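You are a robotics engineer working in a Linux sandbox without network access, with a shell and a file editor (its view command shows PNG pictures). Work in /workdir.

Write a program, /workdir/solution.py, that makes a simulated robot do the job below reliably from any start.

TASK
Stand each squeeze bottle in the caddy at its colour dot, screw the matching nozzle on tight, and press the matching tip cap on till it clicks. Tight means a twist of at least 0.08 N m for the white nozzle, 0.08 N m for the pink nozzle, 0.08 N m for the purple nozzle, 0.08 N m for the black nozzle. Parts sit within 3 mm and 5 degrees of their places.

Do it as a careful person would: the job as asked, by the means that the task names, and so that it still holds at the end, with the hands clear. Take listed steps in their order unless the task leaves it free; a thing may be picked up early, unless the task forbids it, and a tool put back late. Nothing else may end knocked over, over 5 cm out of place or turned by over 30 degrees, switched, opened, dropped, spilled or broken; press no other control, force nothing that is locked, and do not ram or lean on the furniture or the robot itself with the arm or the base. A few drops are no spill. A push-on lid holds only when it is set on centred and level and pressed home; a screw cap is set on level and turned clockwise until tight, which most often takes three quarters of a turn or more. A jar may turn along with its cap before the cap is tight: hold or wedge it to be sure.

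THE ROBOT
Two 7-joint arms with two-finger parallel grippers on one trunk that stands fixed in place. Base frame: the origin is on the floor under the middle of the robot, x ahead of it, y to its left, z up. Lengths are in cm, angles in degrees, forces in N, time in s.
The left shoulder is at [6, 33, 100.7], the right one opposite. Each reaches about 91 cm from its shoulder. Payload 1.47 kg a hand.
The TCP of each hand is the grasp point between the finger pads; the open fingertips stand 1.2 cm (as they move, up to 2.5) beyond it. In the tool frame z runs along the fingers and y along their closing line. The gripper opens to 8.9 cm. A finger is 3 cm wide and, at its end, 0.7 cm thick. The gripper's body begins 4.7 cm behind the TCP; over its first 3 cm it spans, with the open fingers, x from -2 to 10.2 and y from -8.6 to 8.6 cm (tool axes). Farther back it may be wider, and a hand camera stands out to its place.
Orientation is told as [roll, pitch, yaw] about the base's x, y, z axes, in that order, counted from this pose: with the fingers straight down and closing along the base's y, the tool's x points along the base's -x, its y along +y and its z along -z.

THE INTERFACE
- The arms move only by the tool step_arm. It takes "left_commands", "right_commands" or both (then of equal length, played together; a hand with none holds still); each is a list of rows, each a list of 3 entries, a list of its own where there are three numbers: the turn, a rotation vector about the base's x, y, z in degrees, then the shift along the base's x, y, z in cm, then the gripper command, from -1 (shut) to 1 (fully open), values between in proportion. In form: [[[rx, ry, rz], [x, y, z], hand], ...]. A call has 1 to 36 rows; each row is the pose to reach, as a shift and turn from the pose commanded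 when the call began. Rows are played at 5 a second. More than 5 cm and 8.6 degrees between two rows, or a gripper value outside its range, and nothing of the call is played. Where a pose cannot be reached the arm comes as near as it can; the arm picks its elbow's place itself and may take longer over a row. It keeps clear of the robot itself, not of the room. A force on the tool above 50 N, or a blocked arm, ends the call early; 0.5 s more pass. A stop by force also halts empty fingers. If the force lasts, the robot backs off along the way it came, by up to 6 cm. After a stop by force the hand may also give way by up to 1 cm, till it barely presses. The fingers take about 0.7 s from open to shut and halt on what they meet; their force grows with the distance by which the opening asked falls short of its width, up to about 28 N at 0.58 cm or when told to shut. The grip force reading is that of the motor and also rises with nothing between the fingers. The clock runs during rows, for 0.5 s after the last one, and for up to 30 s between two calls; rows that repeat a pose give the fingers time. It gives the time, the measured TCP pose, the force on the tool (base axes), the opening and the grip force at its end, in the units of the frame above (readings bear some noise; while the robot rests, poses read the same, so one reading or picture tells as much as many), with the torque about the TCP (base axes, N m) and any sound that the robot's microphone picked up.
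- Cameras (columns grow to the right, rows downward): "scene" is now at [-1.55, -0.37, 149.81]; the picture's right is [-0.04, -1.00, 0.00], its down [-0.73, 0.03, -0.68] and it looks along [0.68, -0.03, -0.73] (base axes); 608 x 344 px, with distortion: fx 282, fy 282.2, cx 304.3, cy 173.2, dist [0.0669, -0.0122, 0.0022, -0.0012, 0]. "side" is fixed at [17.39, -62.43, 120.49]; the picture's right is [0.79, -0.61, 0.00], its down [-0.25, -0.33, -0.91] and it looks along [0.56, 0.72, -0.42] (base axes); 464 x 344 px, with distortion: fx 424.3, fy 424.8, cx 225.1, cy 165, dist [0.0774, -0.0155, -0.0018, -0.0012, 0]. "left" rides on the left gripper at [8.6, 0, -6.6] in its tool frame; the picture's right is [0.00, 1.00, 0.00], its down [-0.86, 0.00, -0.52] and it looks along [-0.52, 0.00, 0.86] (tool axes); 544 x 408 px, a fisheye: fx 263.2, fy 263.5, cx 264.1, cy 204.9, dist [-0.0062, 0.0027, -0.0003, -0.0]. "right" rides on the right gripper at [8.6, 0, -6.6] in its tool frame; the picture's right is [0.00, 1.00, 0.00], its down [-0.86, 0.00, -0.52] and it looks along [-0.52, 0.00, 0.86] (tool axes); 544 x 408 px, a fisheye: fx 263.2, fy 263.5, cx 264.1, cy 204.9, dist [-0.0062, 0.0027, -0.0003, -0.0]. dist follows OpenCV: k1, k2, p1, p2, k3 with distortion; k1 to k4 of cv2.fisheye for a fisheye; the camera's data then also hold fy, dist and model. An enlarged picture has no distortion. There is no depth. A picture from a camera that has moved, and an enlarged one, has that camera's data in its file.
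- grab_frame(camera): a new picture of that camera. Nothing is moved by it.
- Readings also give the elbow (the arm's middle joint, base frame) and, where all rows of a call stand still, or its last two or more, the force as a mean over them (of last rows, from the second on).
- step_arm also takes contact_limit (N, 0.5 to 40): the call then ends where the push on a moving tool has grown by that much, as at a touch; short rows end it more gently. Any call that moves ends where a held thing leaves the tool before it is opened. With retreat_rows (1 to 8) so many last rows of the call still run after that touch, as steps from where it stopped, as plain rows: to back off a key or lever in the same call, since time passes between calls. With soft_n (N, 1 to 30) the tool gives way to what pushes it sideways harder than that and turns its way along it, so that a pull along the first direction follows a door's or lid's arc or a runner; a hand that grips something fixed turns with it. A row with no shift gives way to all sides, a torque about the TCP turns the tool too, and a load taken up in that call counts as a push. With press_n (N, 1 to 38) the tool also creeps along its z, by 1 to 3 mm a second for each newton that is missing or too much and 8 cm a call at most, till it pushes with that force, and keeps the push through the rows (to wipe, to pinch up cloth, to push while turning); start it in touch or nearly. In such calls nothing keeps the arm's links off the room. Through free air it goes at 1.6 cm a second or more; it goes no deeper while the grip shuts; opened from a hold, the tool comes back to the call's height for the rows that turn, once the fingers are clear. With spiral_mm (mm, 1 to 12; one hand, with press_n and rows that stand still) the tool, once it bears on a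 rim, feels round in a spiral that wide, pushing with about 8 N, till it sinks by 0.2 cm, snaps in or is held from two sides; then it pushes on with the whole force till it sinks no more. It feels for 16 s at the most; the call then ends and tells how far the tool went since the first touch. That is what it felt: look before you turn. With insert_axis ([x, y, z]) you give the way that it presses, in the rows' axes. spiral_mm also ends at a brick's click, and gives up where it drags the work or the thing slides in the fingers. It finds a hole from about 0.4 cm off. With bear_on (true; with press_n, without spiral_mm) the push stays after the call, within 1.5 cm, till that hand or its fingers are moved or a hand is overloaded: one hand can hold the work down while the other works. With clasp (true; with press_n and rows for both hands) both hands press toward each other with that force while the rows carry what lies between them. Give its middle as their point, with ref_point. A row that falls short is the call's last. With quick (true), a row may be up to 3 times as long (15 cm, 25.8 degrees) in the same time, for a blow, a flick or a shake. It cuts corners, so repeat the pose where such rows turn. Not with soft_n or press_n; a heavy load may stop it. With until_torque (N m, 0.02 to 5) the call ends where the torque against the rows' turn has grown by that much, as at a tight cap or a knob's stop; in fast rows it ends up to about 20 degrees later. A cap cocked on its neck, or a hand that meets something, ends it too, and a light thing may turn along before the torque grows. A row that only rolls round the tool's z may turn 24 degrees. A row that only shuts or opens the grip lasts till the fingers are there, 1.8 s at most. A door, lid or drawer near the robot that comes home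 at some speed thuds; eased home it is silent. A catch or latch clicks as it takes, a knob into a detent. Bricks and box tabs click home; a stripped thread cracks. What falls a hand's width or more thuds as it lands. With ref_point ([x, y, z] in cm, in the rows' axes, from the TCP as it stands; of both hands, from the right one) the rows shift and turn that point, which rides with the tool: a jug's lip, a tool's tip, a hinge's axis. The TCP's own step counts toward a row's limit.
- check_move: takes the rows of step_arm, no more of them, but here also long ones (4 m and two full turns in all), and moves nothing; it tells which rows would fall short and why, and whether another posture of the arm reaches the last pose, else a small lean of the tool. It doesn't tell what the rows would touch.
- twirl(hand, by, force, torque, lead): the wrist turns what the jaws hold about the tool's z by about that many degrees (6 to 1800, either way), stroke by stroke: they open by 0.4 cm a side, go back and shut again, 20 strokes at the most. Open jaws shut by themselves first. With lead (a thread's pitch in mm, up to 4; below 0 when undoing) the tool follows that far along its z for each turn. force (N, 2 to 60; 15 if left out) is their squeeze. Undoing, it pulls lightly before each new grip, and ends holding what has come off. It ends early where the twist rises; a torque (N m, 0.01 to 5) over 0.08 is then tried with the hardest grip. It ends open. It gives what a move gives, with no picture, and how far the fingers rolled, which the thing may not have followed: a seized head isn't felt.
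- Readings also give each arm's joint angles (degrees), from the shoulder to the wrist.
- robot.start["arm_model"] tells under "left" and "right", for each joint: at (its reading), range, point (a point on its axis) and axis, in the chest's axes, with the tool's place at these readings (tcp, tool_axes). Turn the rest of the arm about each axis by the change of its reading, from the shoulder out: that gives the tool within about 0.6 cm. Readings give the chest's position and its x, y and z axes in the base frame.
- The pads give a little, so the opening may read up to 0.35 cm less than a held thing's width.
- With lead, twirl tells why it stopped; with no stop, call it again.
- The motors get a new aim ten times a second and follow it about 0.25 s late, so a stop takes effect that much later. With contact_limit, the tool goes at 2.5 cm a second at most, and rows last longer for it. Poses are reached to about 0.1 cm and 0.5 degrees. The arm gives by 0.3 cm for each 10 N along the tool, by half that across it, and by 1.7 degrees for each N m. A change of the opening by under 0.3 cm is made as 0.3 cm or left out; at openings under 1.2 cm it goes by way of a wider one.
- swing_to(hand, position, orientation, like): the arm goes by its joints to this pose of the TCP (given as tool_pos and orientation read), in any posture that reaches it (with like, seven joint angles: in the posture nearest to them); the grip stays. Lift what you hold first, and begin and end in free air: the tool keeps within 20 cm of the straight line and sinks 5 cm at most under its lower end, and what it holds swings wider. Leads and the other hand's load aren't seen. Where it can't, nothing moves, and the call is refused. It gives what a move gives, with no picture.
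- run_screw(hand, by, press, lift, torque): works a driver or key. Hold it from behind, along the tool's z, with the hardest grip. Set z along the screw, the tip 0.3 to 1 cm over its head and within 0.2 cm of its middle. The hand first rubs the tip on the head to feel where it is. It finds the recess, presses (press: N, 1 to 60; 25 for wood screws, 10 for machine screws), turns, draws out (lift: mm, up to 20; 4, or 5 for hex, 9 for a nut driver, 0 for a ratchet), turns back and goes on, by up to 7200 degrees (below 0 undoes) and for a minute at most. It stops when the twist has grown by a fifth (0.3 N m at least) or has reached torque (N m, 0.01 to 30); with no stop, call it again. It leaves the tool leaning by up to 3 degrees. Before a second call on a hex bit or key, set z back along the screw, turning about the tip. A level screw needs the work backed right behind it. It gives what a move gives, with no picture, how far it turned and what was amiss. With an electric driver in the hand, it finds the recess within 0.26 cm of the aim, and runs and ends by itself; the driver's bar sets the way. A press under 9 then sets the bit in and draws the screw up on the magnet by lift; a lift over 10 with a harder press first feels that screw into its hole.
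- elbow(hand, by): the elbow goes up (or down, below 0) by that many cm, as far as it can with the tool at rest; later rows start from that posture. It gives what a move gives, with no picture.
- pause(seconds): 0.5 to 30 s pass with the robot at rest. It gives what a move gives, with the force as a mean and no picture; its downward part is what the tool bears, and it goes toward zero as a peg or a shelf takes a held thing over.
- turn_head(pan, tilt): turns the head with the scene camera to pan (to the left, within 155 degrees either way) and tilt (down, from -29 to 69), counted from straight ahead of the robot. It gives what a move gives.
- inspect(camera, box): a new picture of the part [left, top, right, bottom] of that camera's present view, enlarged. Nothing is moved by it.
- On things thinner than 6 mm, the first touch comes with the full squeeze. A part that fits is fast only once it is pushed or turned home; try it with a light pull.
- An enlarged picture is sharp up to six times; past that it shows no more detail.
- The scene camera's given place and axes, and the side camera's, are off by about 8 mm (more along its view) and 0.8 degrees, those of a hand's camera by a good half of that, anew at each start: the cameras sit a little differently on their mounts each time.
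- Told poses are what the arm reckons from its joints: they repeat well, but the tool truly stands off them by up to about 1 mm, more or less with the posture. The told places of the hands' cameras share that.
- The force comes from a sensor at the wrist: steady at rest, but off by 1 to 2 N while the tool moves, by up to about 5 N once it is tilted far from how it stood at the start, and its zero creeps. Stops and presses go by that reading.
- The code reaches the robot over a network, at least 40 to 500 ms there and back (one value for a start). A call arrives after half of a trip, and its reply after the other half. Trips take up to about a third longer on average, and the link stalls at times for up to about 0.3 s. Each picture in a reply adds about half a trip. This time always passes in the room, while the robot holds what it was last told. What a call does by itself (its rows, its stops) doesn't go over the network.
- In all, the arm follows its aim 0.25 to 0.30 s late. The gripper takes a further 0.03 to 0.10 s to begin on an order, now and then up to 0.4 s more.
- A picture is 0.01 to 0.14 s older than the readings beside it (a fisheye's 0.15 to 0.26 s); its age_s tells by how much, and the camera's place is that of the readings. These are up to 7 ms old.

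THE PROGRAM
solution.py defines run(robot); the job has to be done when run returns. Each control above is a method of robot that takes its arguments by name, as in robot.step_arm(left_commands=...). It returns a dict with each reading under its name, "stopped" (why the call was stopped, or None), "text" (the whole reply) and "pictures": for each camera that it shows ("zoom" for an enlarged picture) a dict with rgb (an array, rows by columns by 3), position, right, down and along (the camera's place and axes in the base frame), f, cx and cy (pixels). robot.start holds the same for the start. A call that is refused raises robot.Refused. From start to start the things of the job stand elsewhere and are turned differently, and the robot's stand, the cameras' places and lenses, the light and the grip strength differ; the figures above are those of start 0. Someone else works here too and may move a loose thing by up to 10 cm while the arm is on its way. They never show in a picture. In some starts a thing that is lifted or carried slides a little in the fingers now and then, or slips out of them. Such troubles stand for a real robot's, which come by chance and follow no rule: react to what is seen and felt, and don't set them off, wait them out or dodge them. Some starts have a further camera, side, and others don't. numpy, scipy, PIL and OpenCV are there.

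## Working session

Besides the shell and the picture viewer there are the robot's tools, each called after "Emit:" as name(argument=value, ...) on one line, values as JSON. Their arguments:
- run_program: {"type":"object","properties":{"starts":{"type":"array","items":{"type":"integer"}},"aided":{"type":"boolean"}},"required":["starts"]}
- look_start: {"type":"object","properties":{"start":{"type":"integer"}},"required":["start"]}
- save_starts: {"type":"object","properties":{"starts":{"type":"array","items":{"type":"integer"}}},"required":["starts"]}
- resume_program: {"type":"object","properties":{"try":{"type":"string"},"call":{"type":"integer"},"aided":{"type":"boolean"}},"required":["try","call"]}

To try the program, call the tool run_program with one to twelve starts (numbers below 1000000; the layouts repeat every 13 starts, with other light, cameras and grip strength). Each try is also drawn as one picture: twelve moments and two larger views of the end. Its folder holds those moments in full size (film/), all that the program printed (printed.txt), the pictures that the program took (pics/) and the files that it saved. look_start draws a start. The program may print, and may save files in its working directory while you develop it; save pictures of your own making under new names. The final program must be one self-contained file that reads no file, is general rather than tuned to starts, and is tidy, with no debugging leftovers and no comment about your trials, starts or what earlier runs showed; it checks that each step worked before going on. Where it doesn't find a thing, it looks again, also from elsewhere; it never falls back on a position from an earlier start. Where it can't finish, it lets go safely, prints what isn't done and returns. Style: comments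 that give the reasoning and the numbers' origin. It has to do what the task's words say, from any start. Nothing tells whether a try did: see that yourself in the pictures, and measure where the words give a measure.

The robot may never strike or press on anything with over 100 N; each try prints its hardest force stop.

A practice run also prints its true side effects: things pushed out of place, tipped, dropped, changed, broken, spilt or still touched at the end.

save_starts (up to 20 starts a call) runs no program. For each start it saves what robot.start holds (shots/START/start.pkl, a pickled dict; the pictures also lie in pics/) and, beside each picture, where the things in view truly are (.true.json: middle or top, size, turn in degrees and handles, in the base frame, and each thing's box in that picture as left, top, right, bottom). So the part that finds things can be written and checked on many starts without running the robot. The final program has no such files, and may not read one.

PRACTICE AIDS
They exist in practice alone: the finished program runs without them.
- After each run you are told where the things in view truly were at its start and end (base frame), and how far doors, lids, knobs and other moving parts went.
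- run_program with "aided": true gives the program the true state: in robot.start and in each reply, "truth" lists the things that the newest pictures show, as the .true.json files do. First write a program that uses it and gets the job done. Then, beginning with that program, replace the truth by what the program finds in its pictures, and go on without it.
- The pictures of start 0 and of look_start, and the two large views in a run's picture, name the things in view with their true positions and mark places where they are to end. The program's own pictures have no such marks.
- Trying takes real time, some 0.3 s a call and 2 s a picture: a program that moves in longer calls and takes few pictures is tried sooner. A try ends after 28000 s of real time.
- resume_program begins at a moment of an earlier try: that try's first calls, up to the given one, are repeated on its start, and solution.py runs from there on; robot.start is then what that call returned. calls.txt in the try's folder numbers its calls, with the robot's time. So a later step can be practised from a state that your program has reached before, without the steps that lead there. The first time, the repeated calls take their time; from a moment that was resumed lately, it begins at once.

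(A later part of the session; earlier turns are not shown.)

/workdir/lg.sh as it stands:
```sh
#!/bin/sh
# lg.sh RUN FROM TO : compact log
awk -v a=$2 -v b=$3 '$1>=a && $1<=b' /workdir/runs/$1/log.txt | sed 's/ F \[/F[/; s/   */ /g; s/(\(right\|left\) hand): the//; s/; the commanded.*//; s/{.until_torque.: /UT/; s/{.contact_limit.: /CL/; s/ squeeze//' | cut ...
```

Emit:
run_program(starts=[112,113,114,115,116,117,118,119,120,121,122,123], aided=true)

```text
start 112: the program ran to its end; ended at 1271 s after 756 calls; force stops 0; side effects: none; picture: runs/018_start112/film.png
truly, at the start (base frame, cm): bottle caddy middle [82.7, 4.0, 75.6], turned -81.0 degrees; white squeeze bottle middle [66.4, 0.3, 77.8], turned -6.0 degrees; pink squeeze bottle middle [76.9, 28.1, 77.8], turned 81.0 degrees; purple squeeze bottle middle [72.0, -14.6, 77.8], turned -129.0 degrees; black squeeze bottle middle [70.4, 26.6, 77.8], turned -29.0 degrees; white nozzle middle [71.7, 5.9, 75.3], turned 35.0 degrees; white tip cap middle [60.9, 13.3, 74.7], turned 133.0 degrees; pink nozzle middle [72.9, -5.8, 75.3], turned 82.0 degrees; pink tip cap middle [58.5, 7.1, 74.7], turned 0.0 degrees; purple nozzle middle [67.4, 17.7, 75.3], turned -23.0 degrees; purple tip cap middle [60.2, -8.2, 74.7], turned 68.0 degrees; black nozzle middle [66.4, 12.0, 75.3], turned -161.0 degrees; black tip cap middle [63.8, 5.1, 74.7], turned -10.0 degrees; green dosing cup middle [59.2, -19.8, 76.0], turned 180.0 degrees; green dosing cup middle [59.2, -26.4, 76.0], turned 180.0 degrees; green dosing cup middle [59.2, -33.0, 76.0], turned 180.0 degrees
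truly, at the end (base frame, cm): bottle caddy middle [82.7, 4.0, 75.6], turned -81.0 degrees; white squeeze bottle middle [82.0, 13.0, 78.6], turned 6.0 degrees; pink squeeze bottle middle [83.0, 7.0, 78.6], turned 8.0 degrees; purple squeeze bottle middle [83.9, 1.1, 78.6], turned -82.0 degrees; black squeeze bottle middle [84.8, -4.8, 78.6], turned -82.0 degrees; white nozzle middle [82.0, 13.0, 83.0], turned -8.0 degrees; white tip cap middle [82.0, 13.0, 84.5], turned -156.0 degrees; pink nozzle middle [83.0, 7.0, 83.0], turned 8.0 degrees; pink tip cap middle [83.0, 7.0, 84.5], turned -172.0 degrees; purple nozzle middle [83.9, 1.1, 83.0], turned 8.0 degrees; purple tip cap middle [83.9, 1.1, 84.5], turned -170.0 degrees; black nozzle middle [84.8, -4.8, 83.0], turned -7.0 degrees; black tip cap middle [84.8, -4.8, 84.5], turned 174.0 degrees; label card middle [67.0, 53.0, 91.1], turned -90.0 degrees; green dosing cup middle [59.2, -46.2, 76.0], turned 180.0 degrees; green dosing cup middle [59.2, -39.6, 76.0], turned 180.0 degrees
truly, parts that move: top sink unit drawer slides from 0 (shut) to 475 (open) mm: 0 at the start, 0 to 0 on the way, 0 at the end
purple bottle: in place
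white bottle: in place
pink bottle: in place
black bottle: in place
pink nozzle: in place
pink nozzle: turned by 917 degrees, to a twist of 0.38 N m
purple nozzle: in place
purple nozzle: turned by 909 degrees, to a twist of 0.26 N m
white nozzle: in place
white nozzle: turned by 909 degrees, to a twist of 0.23 N m
black nozzle: in place
black nozzle: turned by 904 degrees, to a twist of 0.32 N m
black tip cap: in place
pink tip cap: in place
purple tip cap: in place
white tip cap: in place
the pink tip cap is not clearly seen in its place
the purple tip cap is not clearly seen in its place
white: done
pink: done
purple: done
black: done
756 calls, 800s real, cpu 58s

start 113: the program ran to its end; ended at 1304 s after 823 calls; force stops 0; side effects: none; picture: runs/018_start113/film.png
truly, at the start (base frame, cm): bottle caddy middle [78.6, 5.9, 75.6], turned -97.0 degrees; white squeeze bottle middle [62.4, -15.0, 77.8], turned -105.0 degrees; pink squeeze bottle middle [73.4, 28.6, 77.8], turned 3.0 degrees; purple squeeze bottle middle [67.5, -7.5, 77.8], turned 11.0 degrees; black squeeze bottle middle [69.5, 12.9, 77.8], turned -176.0 degrees; white nozzle middle [67.8, -0.6, 75.3], turned -68.0 degrees; white tip cap middle [54.4, 10.7, 74.8], turned 153.0 degrees; pink nozzle middle [62.5, -0.3, 75.3], turned 74.0 degrees; pink tip cap middle [58.6, 27.7, 74.7], turned 40.0 degrees; purple nozzle middle [60.0, 16.2, 75.3], turned 146.0 degrees; purple tip cap middle [60.3, -7.6, 74.7], turned 121.0 degrees; black nozzle middle [61.0, 8.0, 75.3], turned -147.0 degrees; black tip cap middle [54.2, 7.3, 74.7], turned 167.0 degrees; green dosing cup middle [54.2, -19.8, 76.0], turned 180.0 degrees; green dosing cup middle [54.2, -26.4,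 76.0], turned 180.0 degrees; green dosing cup middle [54.2, -33.0, 76.0], turned 180.0 degrees
truly, at the end (base frame, cm): bottle caddy middle [78.6, 5.9, 75.6], turned -97.0 degrees; white squeeze bottle middle [80.4, 14.7, 78.6], turned -99.0 degrees; pink squeeze bottle middle [79.7, 8.8, 78.6], turned -100.0 degrees; purple squeeze bottle middle [79.0, 2.8, 78.6], turned -8.0 degrees; black squeeze bottle middle [78.2, -3.2, 78.6], turned 171.0 degrees; white nozzle middle [80.4, 14.7, 83.0], turned -8.0 degrees; white tip cap middle [80.4, 14.7, 84.5], turned 102.0 degrees; pink nozzle middle [79.7, 8.8, 83.0], turned -10.0 degrees; pink tip cap middle [79.7, 8.8, 84.5], turned -179.0 degrees; purple nozzle middle [79.0, 2.8, 83.0], turned -8.0 degrees; purple tip cap middle [79.0, 2.8, 84.5], turned -172.0 degrees; black nozzle middle [78.2, -3.2, 83.0], turned -7.0 degrees; black tip cap middle [78.2, -3.2, 84.5], turned -172.0 degrees; label card middle [62.0, 53.0, 91.1], turned -90.0 degrees; green dosing cup middle [54.2, -46.2, 76.0], turned 180.0 degrees; green dosing cup middle [54.2, -39.6, 76.0], turned 180.0 degrees
truly, parts that move: top sink unit drawer slides from 0 (shut) to 475 (open) mm: 0 at the start, 0 to 0 on the way, 0 at the end
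black bottle: in place
purple bottle: in place
pink bottle: in place
trouble: no white bottle is in sight
white bottle: in place
white nozzle: in place
white nozzle: turned by 909 degrees, to a twist of 0.38 N m
black nozzle: in place
black nozzle: turned by 909 degrees, to a twist of 0.39 N m
pink nozzle: in place
pink nozzle: turned by 908 degrees, to a twist of 0.43 N m
purple nozzle: in place
purple nozzle: turned by 911 degrees, to a twist of 0.32 N m
white tip cap: in place
purple tip cap: in place
black tip cap: in place
pink tip cap: moved to where it can be taken
pink tip cap: in place
white: done
pink: done
purple: done
black: done
823 calls, 909s real, cpu 96s

start 114: the program ran to its end; ended at 170 s after 105 calls; force stops 0; side effects: none; picture: runs/018_start114/film.png
truly, at the start (base frame, cm): bottle caddy middle [76.9, 11.7, 75.6], turned -88.0 degrees; white squeeze bottle middle [55.0, -13.9, 77.8], turned 1.0 degrees; pink squeeze bottle middle [68.2, 25.9, 77.8], turned -50.0 degrees; purple squeeze bottle middle [70.2, -4.8, 77.8], turned 91.0 degrees; black squeeze bottle middle [55.9, 22.4, 77.8], turned -7.0 degrees; white nozzle middle [61.9, 5.4, 75.3], turned 67.0 degrees; white tip cap middle [57.0, 3.7, 74.7], turned 23.0 degrees; pink nozzle middle [62.6, -7.4, 75.3], turned -38.0 degrees; pink tip cap middle [53.4, 14.0, 74.7], turned 112.0 degrees; purple nozzle middle [62.7, 13.7, 75.3], turned 45.0 degrees; purple tip cap middle [65.5, -13.6, 74.7], turned -132.0 degrees; black nozzle middle [68.7, 13.7, 75.3], turned 179.0 degrees; black tip cap middle [50.9, 0.6, 74.7], turned 128.0 degrees; green dosing cup middle [54.2, -19.8, 76.0], turned 180.0 degrees; green dosing cup middle [54.2, -26.4,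 76.0], turned 180.0 degrees; green dosing cup middle [54.2, -33.0, 76.0], turned 180.0 degrees
truly, at the end (base frame, cm): bottle caddy middle [76.9, 11.7, 75.6], turned -88.0 degrees; white squeeze bottle middle [55.0, -13.9, 77.8], turned 1.0 degrees; pink squeeze bottle middle [68.2, 25.9, 77.8], turned -50.0 degrees; purple squeeze bottle middle [77.8, 8.8, 78.6], turned 92.0 degrees; black squeeze bottle middle [55.9, 22.4, 77.8], turned -7.0 degrees; white nozzle middle [61.9, 5.4, 75.3], turned 67.0 degrees; white tip cap middle [57.0, 3.7, 74.7], turned 23.0 degrees; pink nozzle middle [62.6, -7.4, 75.3], turned -38.0 degrees; pink tip cap middle [53.4, 14.0, 74.7], turned 112.0 degrees; purple nozzle middle [62.7, 13.7, 75.3], turned 45.0 degrees; purple tip cap middle [65.5, -13.6, 74.7], turned -132.0 degrees; black nozzle middle [68.7, 13.7, 75.3], turned 179.0 degrees; black tip cap middle [50.9, 0.6, 74.7], turned 128.0 degrees; label card middle [62.0, 53.0, 91.1], turned -90.0 degrees; green dosing cup middle [54.2, -46.2, 76.0], turned 180.0 degrees; green dosing cup middle [54.2, -39.6, 76.0], turned 180.0 degrees
truly, parts that move: top sink unit drawer slides from 0 (shut) to 475 (open) mm: 0 at the start, 0 to 0 on the way, 0 at the end
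purple bottle: in place
trouble: the right arm finds no clear way
trouble: the right arm finds no clear way
trouble: the right arm finds no clear way
trouble: the right arm finds no clear way
trouble: the right arm finds no clear way
trouble: the right arm finds no clear way
trouble: the right arm finds no clear way
trouble: the right arm finds no clear way
trouble: the right arm finds no clear way
trouble: the right arm finds no clear way
trouble: the right arm finds no clear way
trouble: the right arm finds no clear way
trouble: the right arm finds no clear way
white: NOT DONE: bottle stood in the caddy, nozzle screwed tight, tip cap pressed on
pink: NOT DONE: bottle stood in the caddy, nozzle screwed tight, tip cap pressed on
purple: NOT DONE: nozzle screwed tight, tip cap pressed on
black: NOT DONE: bottle stood in the caddy, nozzle screwed tight, tip cap pressed on
105 calls, 276s real, cpu 79s

start 115: the program ran to its end; ended at 1209 s after 731 calls; force stops 0; side effects: none; picture: runs/018_start115/film.png
truly, at the start (base frame, cm): bottle caddy middle [76.9, 4.3, 75.6], turned -99.0 degrees; white squeeze bottle middle [59.9, -5.1, 77.8], turned -175.0 degrees; pink squeeze bottle middle [75.1, 24.2, 77.8], turned 101.0 degrees; purple squeeze bottle middle [73.0, -14.1, 77.8], turned -156.0 degrees; black squeeze bottle middle [67.9, 26.5, 77.8], turned 160.0 degrees; white nozzle middle [65.5, 3.0, 75.3], turned -69.0 degrees; white tip cap middle [53.9, -0.2, 74.7], turned 105.0 degrees; pink nozzle middle [67.1, -9.1, 75.3], turned -87.0 degrees; pink tip cap middle [57.5, 18.2, 74.8], turned -177.0 degrees; purple nozzle middle [55.3, 10.6, 75.7], turned 150.0 degrees; purple tip cap middle [61.1, 5.5, 74.7], turned -119.0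 degrees; black nozzle middle [61.9, 14.7, 75.3], turned 117.0 degrees; black tip cap middle [59.8, 1.0, 74.7], turned -138.0 degrees; green dosing cup middle [54.2, -19.8, 76.0], turned 180.0 degrees; green dosing cup middle [54.2, -26.4, 76.0], turned 180.0 degrees; green dosing cup middle [54.2, -33.0, 76.0], turned 180.0 degrees
truly, at the end (base frame, cm): bottle caddy middle [76.9, 4.3, 75.6], turned -99.0 degrees; white squeeze bottle middle [79.1, 13.1, 78.6], turned 169.0 degrees; pink squeeze bottle middle [78.1, 7.1, 78.6], turned 79.0 degrees; purple squeeze bottle middle [77.2, 1.2, 78.6], turned 170.0 degrees; black squeeze bottle middle [76.2, -4.7, 78.6], turned 81.0 degrees; white nozzle middle [79.1, 13.1, 83.0], turned 20.0 degrees; white tip cap middle [79.1, 13.1, 84.5], turned -146.0 degrees; pink nozzle middle [78.1, 7.1, 83.0], turned -11.0 degrees; pink tip cap middle [78.1, 7.1, 84.5], turned 158.0 degrees; purple nozzle middle [77.2, 1.2, 83.0], turned -57.0 degrees; purple tip cap middle [77.2, 1.2, 84.5], turned 171.0 degrees; black nozzle middle [76.2, -4.7, 83.0], turned -11.0 degrees; black tip cap middle [76.2, -4.7, 84.5], turned 171.0 degrees; label card middle [62.0, 53.0, 91.1], turned -90.0 degrees; green dosing cup middle [54.2, -46.2, 76.0], turned 180.0 degrees; green dosing cup middle [54.2, -39.6, 76.0], turned 180.0 degrees
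purple bottle: in place
white bottle: in place
pink bottle: in place
black bottle: in place
purple nozzle: in place
purple nozzle: turned by 910 degrees, to a twist of 0.26 N m
white nozzle: in place
white nozzle: turned by 912 degrees, to a twist of 0.18 N m
pink nozzle: in place
pink nozzle: turned by 909 degrees, to a twist of 0.19 N m
black nozzle: in place
black nozzle: turned by 909 degrees, to a twist of 0.22 N m
pink tip cap: in place
white tip cap: in place
purple tip cap: in place
black tip cap: in place
white: done
pink: done
purple: done
black: done
731 calls, 791s real, cpu 80s

start 116: the program ran to its end; ended at 1510 s after 901 calls; force stops 0; side effects: none; picture: runs/018_start116/film.png
truly, at the start (base frame, cm): bottle caddy middle [78.0, 5.9, 75.6], turned -96.0 degrees; white squeeze bottle middle [74.2, -10.7, 77.8], turned 171.0 degrees; pink squeeze bottle middle [65.2, 24.2, 77.8], turned 3.0 degrees; purple squeeze bottle middle [66.6, -17.1, 77.8], turned -112.0 degrees; black squeeze bottle middle [57.6, 11.3, 77.8], turned 79.0 degrees; white nozzle middle [65.6, -5.3, 75.3], turned -102.0 degrees; white tip cap middle [58.8, -7.4, 74.7], turned 52.0 degrees; pink nozzle middle [58.1, -2.0, 75.3], turned -73.0 degrees; pink tip cap middle [51.9, 10.4, 74.7], turned 53.0 degrees; purple nozzle middle [67.5, 12.4, 75.7], turned -144.0 degrees; purple tip cap middle [54.4, -10.2, 74.7], turned 63.0 degrees; black nozzle middle [64.0, 4.3, 75.3], turned 10.0 degrees; black tip cap middle [50.8, 6.8, 74.7], turned 57.0 degrees; label card middle [62.0, 48.0, 91.1], turned -90.0 degrees; green dosing cup middle [54.2, -24.8, 76.0], turned 180.0 degrees; green dosing cup middle [54.2, -31.4, 76.0], turned 180.0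 degrees
truly, at the end (base frame, cm): bottle caddy middle [77.9, 5.9, 75.6], turned -96.0 degrees; white squeeze bottle middle [79.6, 14.8, 78.6], turned 174.0 degrees; pink squeeze bottle middle [79.0, 8.8, 78.6], turned -98.0 degrees; purple squeeze bottle middle [78.4, 2.8, 78.6], turned -96.0 degrees; black squeeze bottle middle [77.7, -3.2, 78.6], turned 174.0 degrees; white nozzle middle [79.6, 14.8, 83.0], turned 175.0 degrees; white tip cap middle [79.6, 14.8, 84.5], turned -178.0 degrees; pink nozzle middle [79.0, 8.8, 83.0], turned 8.0 degrees; pink tip cap middle [79.0, 8.8, 84.5], turned -172.0 degrees; purple nozzle middle [78.4, 2.8, 83.0], turned 1.0 degrees; purple tip cap middle [78.4, 2.8, 84.5], turned 162.0 degrees; black nozzle middle [77.7, -3.2, 83.0], turned -47.0 degrees; black tip cap middle [77.7, -3.2, 84.5], turned 173.0 degrees; label card middle [62.0, 48.0, 91.1], turned -90.0 degrees; green dosing cup middle [54.2, -51.2, 76.0], turned 180.0 degrees; green dosing cup middle [54.2, -44.6, 76.0], turned 180.0 degrees
truly, parts that move: top sink unit drawer slides from 0 (shut) to 475 (open) mm: 0 at the start, 0 to 0 on the way, 0 at the end
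purple bottle: in place
trouble: the bottle is no longer between the fingers
black bottle: in place
trouble: the bottle is no longer between the fingers
white bottle: in place
pink bottle: in place
purple nozzle: in place
trouble: the purple nozzle is not seen right down on its bottle
purple nozzle: turned by 918 degrees, to a twist of 0.21 N m
trouble: the fingers touched something on their way down to the pink nozzle
pink nozzle: in place
pink nozzle: turned by 909 degrees, to a twist of 0.22 N m
trouble: the fingers touched something on their way down to the white nozzle
trouble: the fingers touched something on their way down to the white nozzle
black nozzle: in place
black nozzle: turned by 915 degrees, to a twist of 0.28 N m
white nozzle: moved to where it can be taken
white nozzle: in place
white nozzle: turned by 911 degrees, to a twist of 0.20 N m
purple tip cap: in place
black tip cap: in place
white tip cap: in place
pink tip cap: in place
white: done
pink: done
purple: done
black: done
901 calls, 943s real, cpu 85s

start 117: the program ran to its end; ended at 1227 s after 801 calls; force stops 0; side effects: none; picture: runs/018_start117/film.png
truly, at the start (base frame, cm): bottle caddy middle [80.0, 0.0, 75.6], turned -82.0 degrees; white squeeze bottle middle [70.5, -9.7, 77.8], turned -172.0 degrees; pink squeeze bottle middle [70.6, -2.0, 77.8], turned -103.0 degrees; purple squeeze bottle middle [61.8, -23.6, 77.8], turned -7.0 degrees; black squeeze bottle middle [53.5, 14.8, 77.8], turned 90.0 degrees; white nozzle middle [71.0, -15.1, 75.7], turned 179.0 degrees; white tip cap middle [59.2, -6.5, 74.7], turned 108.0 degrees; pink nozzle middle [60.0, -11.7, 75.3], turned -81.0 degrees; pink tip cap middle [62.4, 1.7, 74.7], turned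 167.0 degrees; purple nozzle middle [71.2, 17.2, 75.3], turned 170.0 degrees; purple tip cap middle [49.0, -23.2, 74.7], turned -96.0 degrees; black nozzle middle [62.6, 10.5, 75.3], turned 48.0 degrees; black tip cap middle [50.4, -8.1, 74.7], turned -90.0 degrees; label card middle [62.0, 43.0, 91.1], turned -90.0 degrees; green dosing cup middle [54.2, -29.8, 76.0], turned 180.0 degrees; green dosing cup middle [54.2, -36.4, 76.0], turned 180.0 degrees
truly, at the end (base frame, cm): bottle caddy middle [79.9, -9.3, 75.6], turned -81.0 degrees; white squeeze bottle middle [79.3, -0.3, 78.6], turned -173.0 degrees; pink squeeze bottle middle [80.2, -6.3, 78.6], turned -83.0 degrees; purple squeeze bottle middle [81.1, -12.2, 78.6], turned 7.0 degrees; black squeeze bottle middle [82.0, -18.1, 78.6], turned 7.0 degrees; white nozzle middle [79.3, -0.3, 83.0], turned 5.0 degrees; white tip cap middle [79.3, -0.3, 84.5], turned -171.0 degrees; pink nozzle middle [80.2, -6.3, 83.0], turned 7.0 degrees; pink tip cap middle [80.2, -6.3, 84.5], turned -171.0 degrees; purple nozzle middle [81.1, -12.2, 83.0], turned -8.0 degrees; purple tip cap middle [81.1, -12.2, 84.5], turned 174.0 degrees; black nozzle middle [82.0, -18.1, 83.0], turned 16.0 degrees; black tip cap middle [82.0, -18.1, 84.5], turned 158.0 degrees; label card middle [62.0, 43.0, 91.1], turned -90.0 degrees; green dosing cup middle [54.2, -49.6, 76.0], turned 180.0 degrees; green dosing cup middle [54.2, -43.0, 76.0], turned 180.0 degrees
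truly, parts that move: top sink unit drawer slides from 0 (shut) to 475 (open) mm: 0 at the start, 0 to 0 on the way, 0 at the end
trouble: the pink pocket is not seen in its place
white bottle: in place
pink bottle: in place
purple bottle: in place
black bottle: in place
white nozzle: in place
white nozzle: turned by 908 degrees, to a twist of 0.26 N m
pink nozzle: in place
pink nozzle: turned by 909 degrees, to a twist of 0.26 N m
black nozzle: in place
black nozzle: turned by 909 degrees, to a twist of 0.43 N m
purple nozzle: in place
purple nozzle: turned by 922 degrees, to a twist of 0.44 N m
white tip cap: in place
pink tip cap: in place
purple tip cap: in place
black tip cap: in place
white: done
pink: done
purple: done
black: done
801 calls, 786s real, cpu 63s

start 118: the program ran to its end; ended at 1323 s after 893 calls; force stops 0; side effects: none; picture: runs/018_start118/film.png
truly, at the start (base frame, cm): bottle caddy middle [79.2, 10.0, 75.6], turned -87.0 degrees; white squeeze bottle middle [56.7, -8.4, 77.8], turned 100.0 degrees; pink squeeze bottle middle [68.8, 25.6, 77.8], turned 0.0 degrees; purple squeeze bottle middle [67.5, -7.9, 77.8], turned 105.0 degrees; black squeeze bottle middle [53.9, 25.8, 77.8], turned 36.0 degrees; white nozzle middle [69.8, 2.7, 75.3], turned -133.0 degrees; white tip cap middle [59.1, 28.5, 74.7], turned 97.0 degrees; pink nozzle middle [59.5, 2.1, 75.3], turned -177.0 degrees; pink tip cap middle [59.7, 7.8, 74.7], turned -106.0 degrees; purple nozzle middle [66.4, 18.1, 75.3], turned 153.0 degrees; purple tip cap middle [54.8, -2.1, 74.7], turned 36.0 degrees; black nozzle middle [70.6, 10.2, 75.3], turned -60.0 degrees; black tip cap middle [57.3, 12.2, 74.7], turned -98.0 degrees; green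 dosing cup middle [54.2, -14.8, 76.0], turned 180.0 degrees; green dosing cup middle [54.2, -21.4, 76.0], turned 180.0 degrees; green dosing cup middle [54.2, -28.0, 76.0], turned 180.0 degrees
truly, at the end (base frame, cm): bottle caddy middle [79.2, 10.0, 75.6], turned -87.0 degrees; white squeeze bottle middle [79.5, 19.0, 78.6], turned 91.0 degrees; pink squeeze bottle middle [79.8, 13.1, 78.6], turned 1.0 degrees; purple squeeze bottle middle [80.1, 7.0, 78.6], turned 92.0 degrees; black squeeze bottle middle [80.4, 1.0, 78.6], turned 3.0 degrees; white nozzle middle [79.5, 19.0, 83.0], turned 17.0 degrees; white tip cap middle [79.5, 19.0, 84.5], turned -124.0 degrees; pink nozzle middle [79.8, 13.1, 83.0], turned 11.0 degrees; pink tip cap middle [79.8, 13.1, 84.5], turned -177.0 degrees; purple nozzle middle [80.1, 7.0, 83.0], turned 2.0 degrees; purple tip cap middle [80.1, 7.0, 84.5], turned -161.0 degrees; black nozzle middle [80.4, 1.0, 83.0], turned 4.0 degrees; black tip cap middle [80.4, 1.0, 84.5], turned -177.0 degrees; label card middle [62.0, 58.0, 91.1], turned -90.0 degrees; green dosing cup middle [54.2, -41.2, 76.0], turned 180.0 degrees; green dosing cup middle [54.2, -34.6, 76.0], turned 180.0 degrees
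truly, parts that move: top sink unit drawer slides from 0 (shut) to 475 (open) mm: 0 at the start, 0 to 0 on the way, 0 at the end
black bottle: in place
purple bottle: in place
pink bottle: in place
trouble: no white bottle is in sight
white bottle: in place
black nozzle: in place
black nozzle: turned by 910 degrees, to a twist of 0.36 N m
trouble: the pink nozzle is not where it was
pink nozzle: in place
pink nozzle: turned by 910 degrees, to a twist of 0.19 N m
trouble: the fingers touched something on their way down to the purple nozzle
purple nozzle: in place
purple nozzle: turned by 928 degrees, to a twist of 0.21 N m
white nozzle: in place
white nozzle: turned by 924 degrees, to a twist of 0.34 N m
purple tip cap: in place
black tip cap: in place
pink tip cap: in place
white tip cap: moved to where it can be taken
white tip cap: in place
white: done
pink: done
purple: done
black: done
893 calls, 903s real, cpu 92s

start 119: the program ran to its end; ended at 1235 s after 772 calls; force stops 0; side effects: none; picture: runs/018_start119/film.png
truly, at the start (base frame, cm): bottle caddy middle [78.8, 9.7, 75.6], turned -86.0 degrees; white squeeze bottle middle [55.6, -3.1, 77.8], turned -63.0 degrees; pink squeeze bottle middle [77.2, 32.7, 77.8], turned -156.0 degrees; purple squeeze bottle middle [67.5, -0.4, 77.8], turned 13.0 degrees; black squeeze bottle middle [70.7, 34.3, 77.8], turned -16.0 degrees; white nozzle middle [70.7, 16.3, 75.3], turned 86.0 degrees; white tip cap middle [63.0, 15.2, 74.7], turned -4.0 degrees; pink nozzle middle [63.1, 5.1, 75.3], turned -90.0 degrees; pink tip cap middle [56.0, 20.8, 74.7], turned -3.0 degrees; purple nozzle middle [65.9, 26.1, 75.3], turned -170.0 degrees; purple tip cap middle [51.9, 12.0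, 74.7], turned 56.0 degrees; black nozzle middle [70.0, 8.3, 75.3], turned 16.0 degrees; black tip cap middle [52.9, 6.7, 74.7], turned -161.0 degrees; green dosing cup middle [54.2, -14.8, 76.0], turned 180.0 degrees; green dosing cup middle [54.2, -21.4, 76.0], turned 180.0 degrees; green dosing cup middle [54.2, -28.0, 76.0], turned 180.0 degrees
truly, at the end (base frame, cm): bottle caddy middle [78.9, 9.7, 75.6], turned -86.0 degrees; white squeeze bottle middle [79.0, 18.7, 78.6], turned -88.0 degrees; pink squeeze bottle middle [79.4, 12.7, 78.6], turned -178.0 degrees; purple squeeze bottle middle [79.8, 6.7, 78.6], turned 4.0 degrees; black squeeze bottle middle [80.2, 0.7, 78.6], turned -87.0 degrees; white nozzle middle [79.0, 18.7, 83.0], turned 2.0 degrees; white tip cap middle [79.0, 18.7, 84.5], turned -147.0 degrees; pink nozzle middle [79.4, 12.7, 83.0], turned 17.0 degrees; pink tip cap middle [79.4, 12.7, 84.5], turned -137.0 degrees; purple nozzle middle [79.8, 6.7, 83.0], turned 3.0 degrees; purple tip cap middle [79.8, 6.7, 84.5], turned -161.0 degrees; black nozzle middle [80.2, 0.7, 83.0], turned -11.0 degrees; black tip cap middle [80.2, 0.7, 84.5], turned -177.0 degrees; label card middle [62.0, 58.0, 91.1], turned -90.0 degrees; green dosing cup middle [54.2, -41.2, 76.0], turned 180.0 degrees; green dosing cup middle [54.2, -34.6, 76.0], turned 180.0 degrees
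truly, parts that move: top sink unit drawer slides from 0 (shut) to 475 (open) mm: 0 at the start, 0 to 0 on the way, 0 at the end
purple bottle: in place
black bottle: in place
pink bottle: in place
white bottle: in place
pink nozzle: in place
pink nozzle: turned by 912 degrees, to a twist of 0.27 N m
purple nozzle: in place
purple nozzle: turned by 919 degrees, to a twist of 0.31 N m
white nozzle: in place
white nozzle: turned by 906 degrees, to a twist of 0.24 N m
black nozzle: in place
black nozzle: turned by 908 degrees, to a twist of 0.27 N m
purple tip cap: in place
white tip cap: in place
black tip cap: in place
trouble: the jaws shut to 0.00 cm, which is not a tip cap's width
pink tip cap: in place
white: done
pink: done
purple: done
black: done
772 calls, 797s real, cpu 58s

start 120: the program ran to its end; ended at 1247 s after 834 calls; force stops 0; side effects: none; picture: runs/018_start120/film.png
truly, at the start (base frame, cm): bottle caddy middle [80.6, 17.7, 75.6], turned -86.0 degrees; white squeeze bottle middle [61.8, 8.8, 77.8], turned -176.0 degrees; pink squeeze bottle middle [73.7, 37.6, 77.8], turned -4.0 degrees; purple squeeze bottle middle [68.4, -1.9, 77.8], turned 67.0 degrees; black squeeze bottle middle [71.1, 24.0, 77.8], turned -92.0 degrees; white nozzle middle [71.4, 18.1, 75.7], turned 174.0 degrees; white tip cap middle [60.0, 23.6, 74.7], turned 22.0 degrees; pink nozzle middle [64.7, 16.5, 75.3], turned 68.0 degrees; pink tip cap middle [57.2, 37.1, 74.7], turned -140.0 degrees; purple nozzle middle [60.3, 30.0, 75.3], turned 1.0 degrees; purple tip cap middle [65.7, 4.2, 74.7], turned -86.0 degrees; black nozzle middle [55.4, 22.2, 75.3], turned 88.0 degrees; black tip cap middle [58.3, 3.4, 74.8], turned 173.0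 degrees; green dosing cup middle [54.2, -9.8, 76.0], turned 180.0 degrees; green dosing cup middle [54.2, -16.4, 76.0], turned 180.0 degrees; green dosing cup middle [54.2, -23.0, 76.0], turned 180.0 degrees
truly, at the end (base frame, cm): bottle caddy middle [80.7, 17.7, 75.6], turned -86.0 degrees; white squeeze bottle middle [80.8, 26.7, 78.6], turned -178.0 degrees; pink squeeze bottle middle [81.2, 20.7, 78.6], turned -88.0 degrees; purple squeeze bottle middle [81.6, 14.7, 78.6], turned 92.0 degrees; black squeeze bottle middle [82.0, 8.7, 78.6], turned -89.0 degrees; white nozzle middle [80.8, 26.7, 83.0], turned -4.0 degrees; white tip cap middle [80.8, 26.7, 84.5], turned -147.0 degrees; pink nozzle middle [81.2, 20.7, 83.0], turned 2.0 degrees; pink tip cap middle [81.2, 20.7, 84.5], turned 171.0 degrees; purple nozzle middle [81.6, 14.7, 83.0], turned 2.0 degrees; purple tip cap middle [81.6, 14.7, 84.5], turned -162.0 degrees; black nozzle middle [82.0, 8.7, 83.0], turned -28.0 degrees; black tip cap middle [58.3, 3.4, 74.8], turned 173.0 degrees; label card middle [62.0, 63.0, 91.1], turned -90.0 degrees; green dosing cup middle [54.2, -36.2, 76.0], turned 180.0 degrees; green dosing cup middle [54.2, -29.6, 76.0], turned 180.0 degrees
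truly, parts that move: top sink unit drawer slides from 0 (shut) to 475 (open) mm: 0 at the start, 0 to 0 on the way, 0 at the end
purple bottle: in place
white bottle: in place
black bottle: in place
pink bottle: in place
white nozzle: in place
white nozzle: turned by 910 degrees, to a twist of 0.21 N m
pink nozzle: in place
pink nozzle: turned by 911 degrees, to a twist of 0.23 N m
purple nozzle: in place
purple nozzle: turned by 905 degrees, to a twist of 0.33 N m
black nozzle: in place
black nozzle: turned by 909 degrees, to a twist of 0.35 N m
white tip cap: in place
purple tip cap: in place
pink tip cap: in place
trouble: no black tip cap is in sight
trouble: no black tip cap is in sight
trouble: no black tip cap is in sight
trouble: no black tip cap is in sight
trouble: no black tip cap is in sight
trouble: no black tip cap is in sight
trouble: no black tip cap is in sight
trouble: no black tip cap is in sight
trouble: no black tip cap is in sight
trouble: no black tip cap is in sight
white: done
pink: done
purple: done
black: NOT DONE: tip cap pressed on
834 calls, 847s real, cpu 67s

start 121: the program ran to its end; ended at 1243 s after 875 calls; force stops 0; side effects: none; picture: runs/018_start121/film.png
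truly, at the start (base frame, cm): bottle caddy middle [81.8, 4.3, 75.6], turned -91.0 degrees; white squeeze bottle middle [58.5, -18.1, 77.8], turned 128.0 degrees; pink squeeze bottle middle [70.8, 12.9, 77.8], turned -99.0 degrees; purple squeeze bottle middle [71.4, -16.5, 77.8], turned -40.0 degrees; black squeeze bottle middle [71.6, 21.5, 77.8], turned -7.0 degrees; white nozzle middle [73.9, -5.7, 75.3], turned 175.0 degrees; white tip cap middle [70.1, -1.6, 74.8], turned -159.0 degrees; pink nozzle middle [64.3, -7.0, 75.3], turned 4.0 degrees; pink tip cap middle [60.1, 9.7, 74.7], turned -23.0 degrees; purple nozzle middle [65.8, 17.2, 75.3], turned -94.0 degrees; purple tip cap middle [66.0, -0.3, 74.7], turned -18.0 degrees; black nozzle middle [71.4, 3.6, 75.3], turned -115.0 degrees; black tip cap middle [60.5, -11.5, 74.7], turned -66.0 degrees; green dosing cup middle [59.2, -24.8, 76.0], turned 180.0 degrees; green dosing cup middle [59.2, -31.4, 76.0], turned 180.0 degrees; green dosing cup middle [59.2, -38.0, 76.0], turned 180.0 degrees
truly, at the end (base frame, cm): bottle caddy middle [81.8, 4.4, 75.6], turned -91.0 degrees; white squeeze bottle middle [82.8, 13.3, 78.6], turned 178.0 degrees; pink squeeze bottle middle [82.6, 7.3, 78.6], turned -93.0 degrees; purple squeeze bottle middle [82.5, 1.3, 78.6], turned -3.0 degrees; black squeeze bottle middle [82.3, -4.7, 78.6], turned -94.0 degrees; white nozzle middle [82.8, 13.3, 83.0], turned 30.0 degrees; white tip cap middle [82.8, 13.3, 84.5], turned -145.0 degrees; pink nozzle middle [82.6, 7.3, 83.0], turned -2.0 degrees; pink tip cap middle [82.6, 7.3, 84.5], turned -164.0 degrees; purple nozzle middle [82.5, 1.3, 83.0], turned 14.0 degrees; purple tip cap middle [82.5, 1.3, 84.5],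 turned -165.0 degrees; black nozzle middle [82.3, -4.7, 83.0], turned 7.0 degrees; black tip cap middle [82.3, -4.7, 84.5], turned 162.0 degrees; label card middle [67.0, 48.0, 91.1], turned -90.0 degrees; green dosing cup middle [59.2, -51.2, 76.0], turned 180.0 degrees; green dosing cup middle [59.2, -44.6, 76.0], turned 180.0 degrees
purple bottle: in place
pink bottle: in place
black bottle: in place
trouble: no white bottle is in sight
white bottle: in place
pink nozzle: in place
pink nozzle: turned by 910 degrees, to a twist of 0.37 N m
purple nozzle: in place
purple nozzle: turned by 911 degrees, to a twist of 0.30 N m
black nozzle: in place
black nozzle: turned by 911 degrees, to a twist of 0.29 N m
white nozzle: moved to where it can be taken
white nozzle: in place
white nozzle: turned by 908 degrees, to a twist of 0.27 N m
white tip cap: in place
trouble: no pink or purple or black tip cap is in sight
the white tip cap is not clearly seen in its place
trouble: no pink or purple or black tip cap is in sight
purple tip cap: in place
pink tip cap: in place
trouble: no black tip cap is in sight
trouble: no black tip cap is in sight
trouble: no black tip cap is in sight
black tip cap: in place
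white: done
pink: done
purple: done
black: done
875 calls, 884s real, cpu 87s

start 122: the program ran to its end; ended at 1158 s after 752 calls; force stops 0; side effects: none; picture: runs/018_start122/film.png
truly, at the start (base frame, cm): bottle caddy middle [76.7, 5.0, 75.6], turned -86.0 degrees; white squeeze bottle middle [67.6, -4.3, 77.8], turned -92.0 degrees; pink squeeze bottle middle [76.5, 26.2, 77.8], turned 168.0 degrees; purple squeeze bottle middle [64.4, -14.1, 77.8], turned 17.0 degrees; black squeeze bottle middle [58.9, 25.4, 77.8], turned 154.0 degrees; white nozzle middle [59.8, 9.3, 75.7], turned 171.0 degrees; white tip cap middle [54.7, 5.9, 74.7], turned -25.0 degrees; pink nozzle middle [59.4, 3.4, 75.7], turned 170.0 degrees; pink tip cap middle [64.5, 22.8, 74.7], turned -149.0 degrees; purple nozzle middle [60.4, 15.8, 75.3], turned 83.0 degrees; purple tip cap middle [57.1, -3.7, 74.7], turned -52.0 degrees; black nozzle middle [67.9, 12.4, 75.3], turned 110.0 degrees; black tip cap middle [53.5, 2.1, 74.7], turned -1.0 degrees; green dosing cup middle [54.2, -19.8, 76.0], turned 180.0 degrees; green dosing cup middle [54.2, -26.4, 76.0], turned 180.0 degrees; green dosing cup middle [54.2, -33.0, 76.0], turned 180.0 degrees
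truly, at the end (base frame, cm): bottle caddy middle [76.7, 5.0, 75.6], turned -86.0 degrees; white squeeze bottle middle [76.8, 14.1, 78.6], turned -88.0 degrees; pink squeeze bottle middle [77.2, 8.1, 78.6], turned 93.0 degrees; purple squeeze bottle middle [77.7, 2.1, 78.6], turned 92.0 degrees; black squeeze bottle middle [78.1, -3.9, 78.6], turned 93.0 degrees; white nozzle middle [76.8, 14.1, 83.0], turned -7.0 degrees; white tip cap middle [76.8, 14.1, 84.5], turned -159.0 degrees; pink nozzle middle [77.2, 8.1, 83.0], turned -9.0 degrees; pink tip cap middle [77.2, 8.1, 84.5], turned -161.0 degrees; purple nozzle middle [77.7, 2.1, 83.0], turned -14.0 degrees; purple tip cap middle [77.7, 2.1, 84.5], turned -176.0 degrees; black nozzle middle [78.1, -3.9, 83.0], turned 2.0 degrees; black tip cap middle [78.1, -3.9, 84.5], turned -175.0 degrees; label card middle [62.0, 53.0, 91.1], turned -90.0 degrees; green dosing cup middle [54.2, -46.2, 76.0], turned 180.0 degrees; green dosing cup middle [54.2, -39.6, 76.0], turned 180.0 degrees
truly, parts that move: top sink unit drawer slides from 0 (shut) to 475 (open) mm: 0 at the start, 0 to 0 on the way, 0 at the end
purple bottle: in place
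white bottle: in place
black bottle: in place
pink bottle: in place
white nozzle: in place
white nozzle: turned by 907 degrees, to a twist of 0.30 N m
pink nozzle: in place
pink nozzle: turned by 915 degrees, to a twist of 0.22 N m
purple nozzle: in place
purple nozzle: turned by 906 degrees, to a twist of 0.44 N m
black nozzle: in place
black nozzle: turned by 914 degrees, to a twist of 0.25 N m
black tip cap: in place
purple tip cap: in place
white tip cap: in place
pink tip cap: in place
white: done
pink: done
purple: done
black: done
752 calls, 782s real, cpu 66s

start 123: the program ran to its end; ended at 1443 s after 783 calls; force stops 0; side effects: none; picture: runs/018_start123/film.png
truly, at the start (base frame, cm): bottle caddy middle [77.3, -3.1, 75.6], turned -91.0 degrees; white squeeze bottle middle [66.7, -16.2, 77.8], turned -86.0 degrees; pink squeeze bottle middle [74.3, 14.9, 77.8], turned 104.0 degrees; purple squeeze bottle middle [76.3, -24.2, 77.8], turned -115.0 degrees; black squeeze bottle middle [62.6, 15.1, 77.8], turned 136.0 degrees; white nozzle middle [66.7, -8.7, 75.3], turned 156.0 degrees; white tip cap middle [57.4, -8.0, 74.7], turned -92.0 degrees; pink nozzle middle [62.0, -22.6, 75.3], turned -98.0 degrees; pink tip cap middle [60.2, 2.9, 74.7], turned -98.0 degrees; purple nozzle middle [61.5, 8.0, 75.3], turned -31.0 degrees; purple tip cap middle [51.2, -17.1, 74.7], turned -146.0 degrees; black nozzle middle [69.4, 2.5, 75.3], turned 50.0 degrees; black tip cap middle [54.0, 0.0, 74.7], turned -156.0 degrees; green dosing cup middle [54.2, -29.8, 76.0], turned 180.0 degrees; green dosing cup middle [54.2, -36.4, 76.0], turned 180.0 degrees; green dosing cup middle [54.2, -43.0, 76.0], turned 180.0 degrees
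truly, at the end (base frame, cm): bottle caddy middle [77.4, -3.1, 75.6], turned -91.0 degrees; white squeeze bottle middle [78.3, 5.9, 78.6], turned -92.0 degrees; pink squeeze bottle middle [78.2, -0.1, 78.6], turned 87.0 degrees; purple squeeze bottle middle [78.1, -6.1, 78.6], turned -93.0 degrees; black squeeze bottle middle [78.0, -12.1, 78.6], turned 87.0 degrees; white nozzle middle [78.3, 5.9, 83.0], turned -24.0 degrees; white tip cap middle [78.3, 5.9, 84.5], turned 178.0 degrees; pink nozzle middle [78.2, -0.1, 83.0], turned 12.0 degrees; pink tip cap middle [78.2, -0.1, 84.5], turned -173.0 degrees; purple nozzle middle [78.1, -6.1, 83.0], turned -7.0 degrees; purple tip cap middle [78.1, -6.1, 84.5], turned 149.0 degrees; black nozzle middle [78.0, -12.1, 83.0], turned -2.0 degrees; black tip cap middle [78.0, -12.1, 84.5], turned -180.0 degrees; label card middle [62.0, 43.0, 91.1], turned -90.0 degrees; green dosing cup middle [54.2, -49.6, 76.0], turned 180.0 degrees; green dosing cup middle [54.2, -43.0, 76.0], turned 180.0 degrees
truly, parts that move: top sink unit drawer slides from 0 (shut) to 475 (open) mm: 0 at the start, 0 to 0 on the way, 0 at the end
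purple bottle: in place
pink bottle: in place
white bottle: in place
black bottle: in place
black nozzle: in place
black nozzle: turned by 905 degrees, to a twist of 0.34 N m
pink nozzle: in place
pink nozzle: turned by 910 degrees, to a twist of 0.24 N m
purple nozzle: in place
purple nozzle: turned by 914 degrees, to a twist of 0.23 N m
white nozzle: in place
white nozzle: turned by 909 degrees, to a twist of 0.22 N m
white tip cap: in place
trouble: the jaws shut to 0.00 cm, which is not a tip cap's width
trouble: no pink or purple or black tip cap is in sight
purple tip cap: in place
trouble: no pink or black tip cap is in sight
pink tip cap: in place
black tip cap: in place
the purple tip cap is not clearly seen in its place
white: done
pink: done
purple: done
black: done
783 calls, 854s real, cpu 59s
```

```bash
cd /workdir && ./lg.sh 018_start114 20 75 150 | grep -v "fit" | head -70
```

```text
 22 30s st r 1 [ 60.47 -0. 105.18] w 5.0F[ 0.31 -0.28 0.32] Mz 0.02 
 23 31s st r 3 [ 60.47 -0. 105.18] w 5.0F[ 0.35 -0.35 0.39] Mz 0.04 
 25 32s st r 1 [ 60.47 -0. 105.18] w 1.47F[ 0.36 -0.33 0.37] Mz 0.04 
 26 34s st r 3 [ 60.47 -0. 105.18] w 1.47F[ 0.36 -0.31 0.37] Mz 0.02 
 28 36s sw r 0 [ 53.47 8. 106.64] w 1.47F[0.2 0.2 0.4] Mz -0.01 dq 0 
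 29 38s st r 3 [ 53.47 7.99 106.66] w 1.47F[0.17 0.1 0.31] Mz -0.02 
 30 39s st r 1 [ 53.5 7.99 106.64] w 8.89F[0.03 0.02 0.16] Mz 0.01 
 32 rec 32 bottle [ 62.25 -18.5 78.56] 0.54 white bottle err [ 7.96 -7.73 -1.95] tilt 90.0/0 yaw -0.8
 33 rec 33 bottle [56.12 31.38 78.56] 0.43 black bottle err [ 0.53 11.7 -1.95] tilt 90.0/0 yaw 7.1
 34 rec 34 bottle [84.75 31.25 78.56] 0.39 pink bottle err [15.55 8.24 -1.95] tilt 90.0/0 yaw -40.0
 35 rec 35 bottle [60.12 31.25 78.56] 0.44 black bottle err [ 0.54 11.7 -1.95] tilt 90.0/0 yaw 7.2
 36 rec 36 bottle [73.38 31.25 78.56] 0.39 pink bottle err [ 7.06 8.22 -1.95] tilt 90.0/0 yaw -39.9
 37 rec 37 bottle [77.5 31.25 78.56] 0.40 pink bottle err [ 8.56 8.23 -1.95] tilt 90.0/0 yaw -39.9
 38 rec 38 bottle [64.25 31.25 78.56] 0.38 pink bottle err [-0.61 8.21 -1.95] tilt 90.0/0 yaw -40.0
 39 rec 39 bottle [68.5 26.38 78.56] 0.75 pink bottle err [ 0.16 0.06 -0. ] tilt 0.0/0 yaw 0.4
 40 rec 40 bottle [70.62 -5. 78.56] 0.76 purple bottle err [ 0.14 -0. -0. ] tilt 0.0/0 yaw 0.3
 41 rec 41 bottle [55.88 22.62 78.56] 0.70 black bottle err [ 0.1 -0.05 -0. ] tilt 0.0/0 yaw -0.0
 42 rec 42 bottle [67.38 13.38 78.56] 0.13 bottle caddy err [-9.66 1.15 0.25] tilt 90.0/0 yaw 1.5
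 43 rec 43 bottle [ 62.25 -18.5 78.56] 0.54 white bottle err [ 7.95 -7.73 -1.95] tilt 90.0/0 yaw -0.9
 44 rec 44 bottle [56.12 31.38 78.56] 0.43 black bottle err [ 0.53 11.7 -1.95] tilt 90.0/0 yaw 7.1
 45 rec 45 bottle [84.75 31.25 78.56] 0.39 pink bottle err [16.12 8.24 -1.95] tilt 90.0/0 yaw -39.9
 46 rec 46 bottle [60.12 31.25 78.56] 0.44 black bottle err [ 0.55 11.7 -1.95] tilt 90.0/0 yaw 7.1
 47 rec 47 bottle [73. 31.25 78.56] 0.39 pink bottle err [ 8.02 8.22 -1.95] tilt 90.0/0 yaw -39.9
 48 rec 48 bottle [66.62 31.25 78.56] 0.39 pink bottle err [-0.79 8.21 -1.95] tilt 90.0/0 yaw -40.0
 49 rec 49 bottle [77.12 31.25 78.56] 0.40 pink bottle err [ 5.54 8.22 -1.95] tilt 90.0/0 yaw -40.1
 49 == pick bottle purple right
 50 58s st r 1 [ 53.49 7.99 106.64] w 5.08F[-0.2 -0.12 0.2 ] Mz 0.01 
 51 60s sw r 0 [64.93 -0.98 92.38] w 5.08F[0.2 0. 0. ] Mz 0.0 dq 0 
 52 61s sw r 0 [69.85 -4.75 86.24] w 5.08F[ 0.6 -0.1 0.3] Mz 0.02 dq 0 
 53 62s st r 3 [69.83 -4.8 86.21] w 5.08F[ 0.02 -0.02 0.47] Mz 0.02 
 55 64s st r 3 [69.73 -4.87 86.29] w 5.08F[-0.02 -0.06 0.3 ] Mz 0.02 
 56 69s st r 18 [69.73 -4.84 80.25] w 5.08F[-0.09 0.26 0.28] Mz -0.03 CL3.5} 
 57 70s st r 1 [69.72 -4.83 80.25] w 3.67F[-0.28 0.32 0.27] Mz -0.04 
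 58 71s st r 4 [69.7 -4.88 83.24] w 3.67F[-0.1 -0.06 -0.39] Mz 0.03 
 58 == place bottle purple
 59 73s sw r 0 [69.99 8.57 89.22] w 3.67F[ 0.1 0.1 -0.6] Mz 0.0 dq 2 
 60 74s st r 3 [70. 8.57 89.2 ] w 3.67F[ 0.02 0.06 -0.7 ] Mz 0.01 
 63 77s st r 8 [77.26 8.76 85.12] w 3.67F[ 0.43 0.13 -0.77] Mz 0.03 
 66 79s st r 3 [77.19 8.78 84.06] w 3.67F[ 0.03 0. -0.6 ] Mz 0.02 
 67 85s st r 27 [77.27 8.76 81.05] w 3.67F[0. 0.1 0.3] Mz -0.02 CL3.5} ["stopped in row 25  force on the tool changed by as much as was asked
 68 86s st r 1 [77.27 8.75 81.04] w 4.51F[0.19 0.09 0.31] Mz -0.04 
 69 87s st r 5 [77.23 8.72 85.14] w 4.51F[-0.13 -0.15 0.61] Mz 0.0 
 70 90s st r 8 [69.8 8.46 89.39] w 4.51F[-0.22 -0.05 0.32] Mz 0.0 
 71 >>> purple bottle: in place
 71 == survey
 72 92s sw r 0 [ 53.51 6.64 106.56] w 4.51F[-0.1 0.2 0.2] Mz -0.01 dq 0 
 73 94s st r 3 [ 53.51 6.65 106.68] w 4.51F[0.02 0.16 0.04] Mz -0.01 
 74 96s st r 1 [ 53.51 6.65 106.68] w 8.89F[-0.09 0.22 0.06] Mz -0.01 
```

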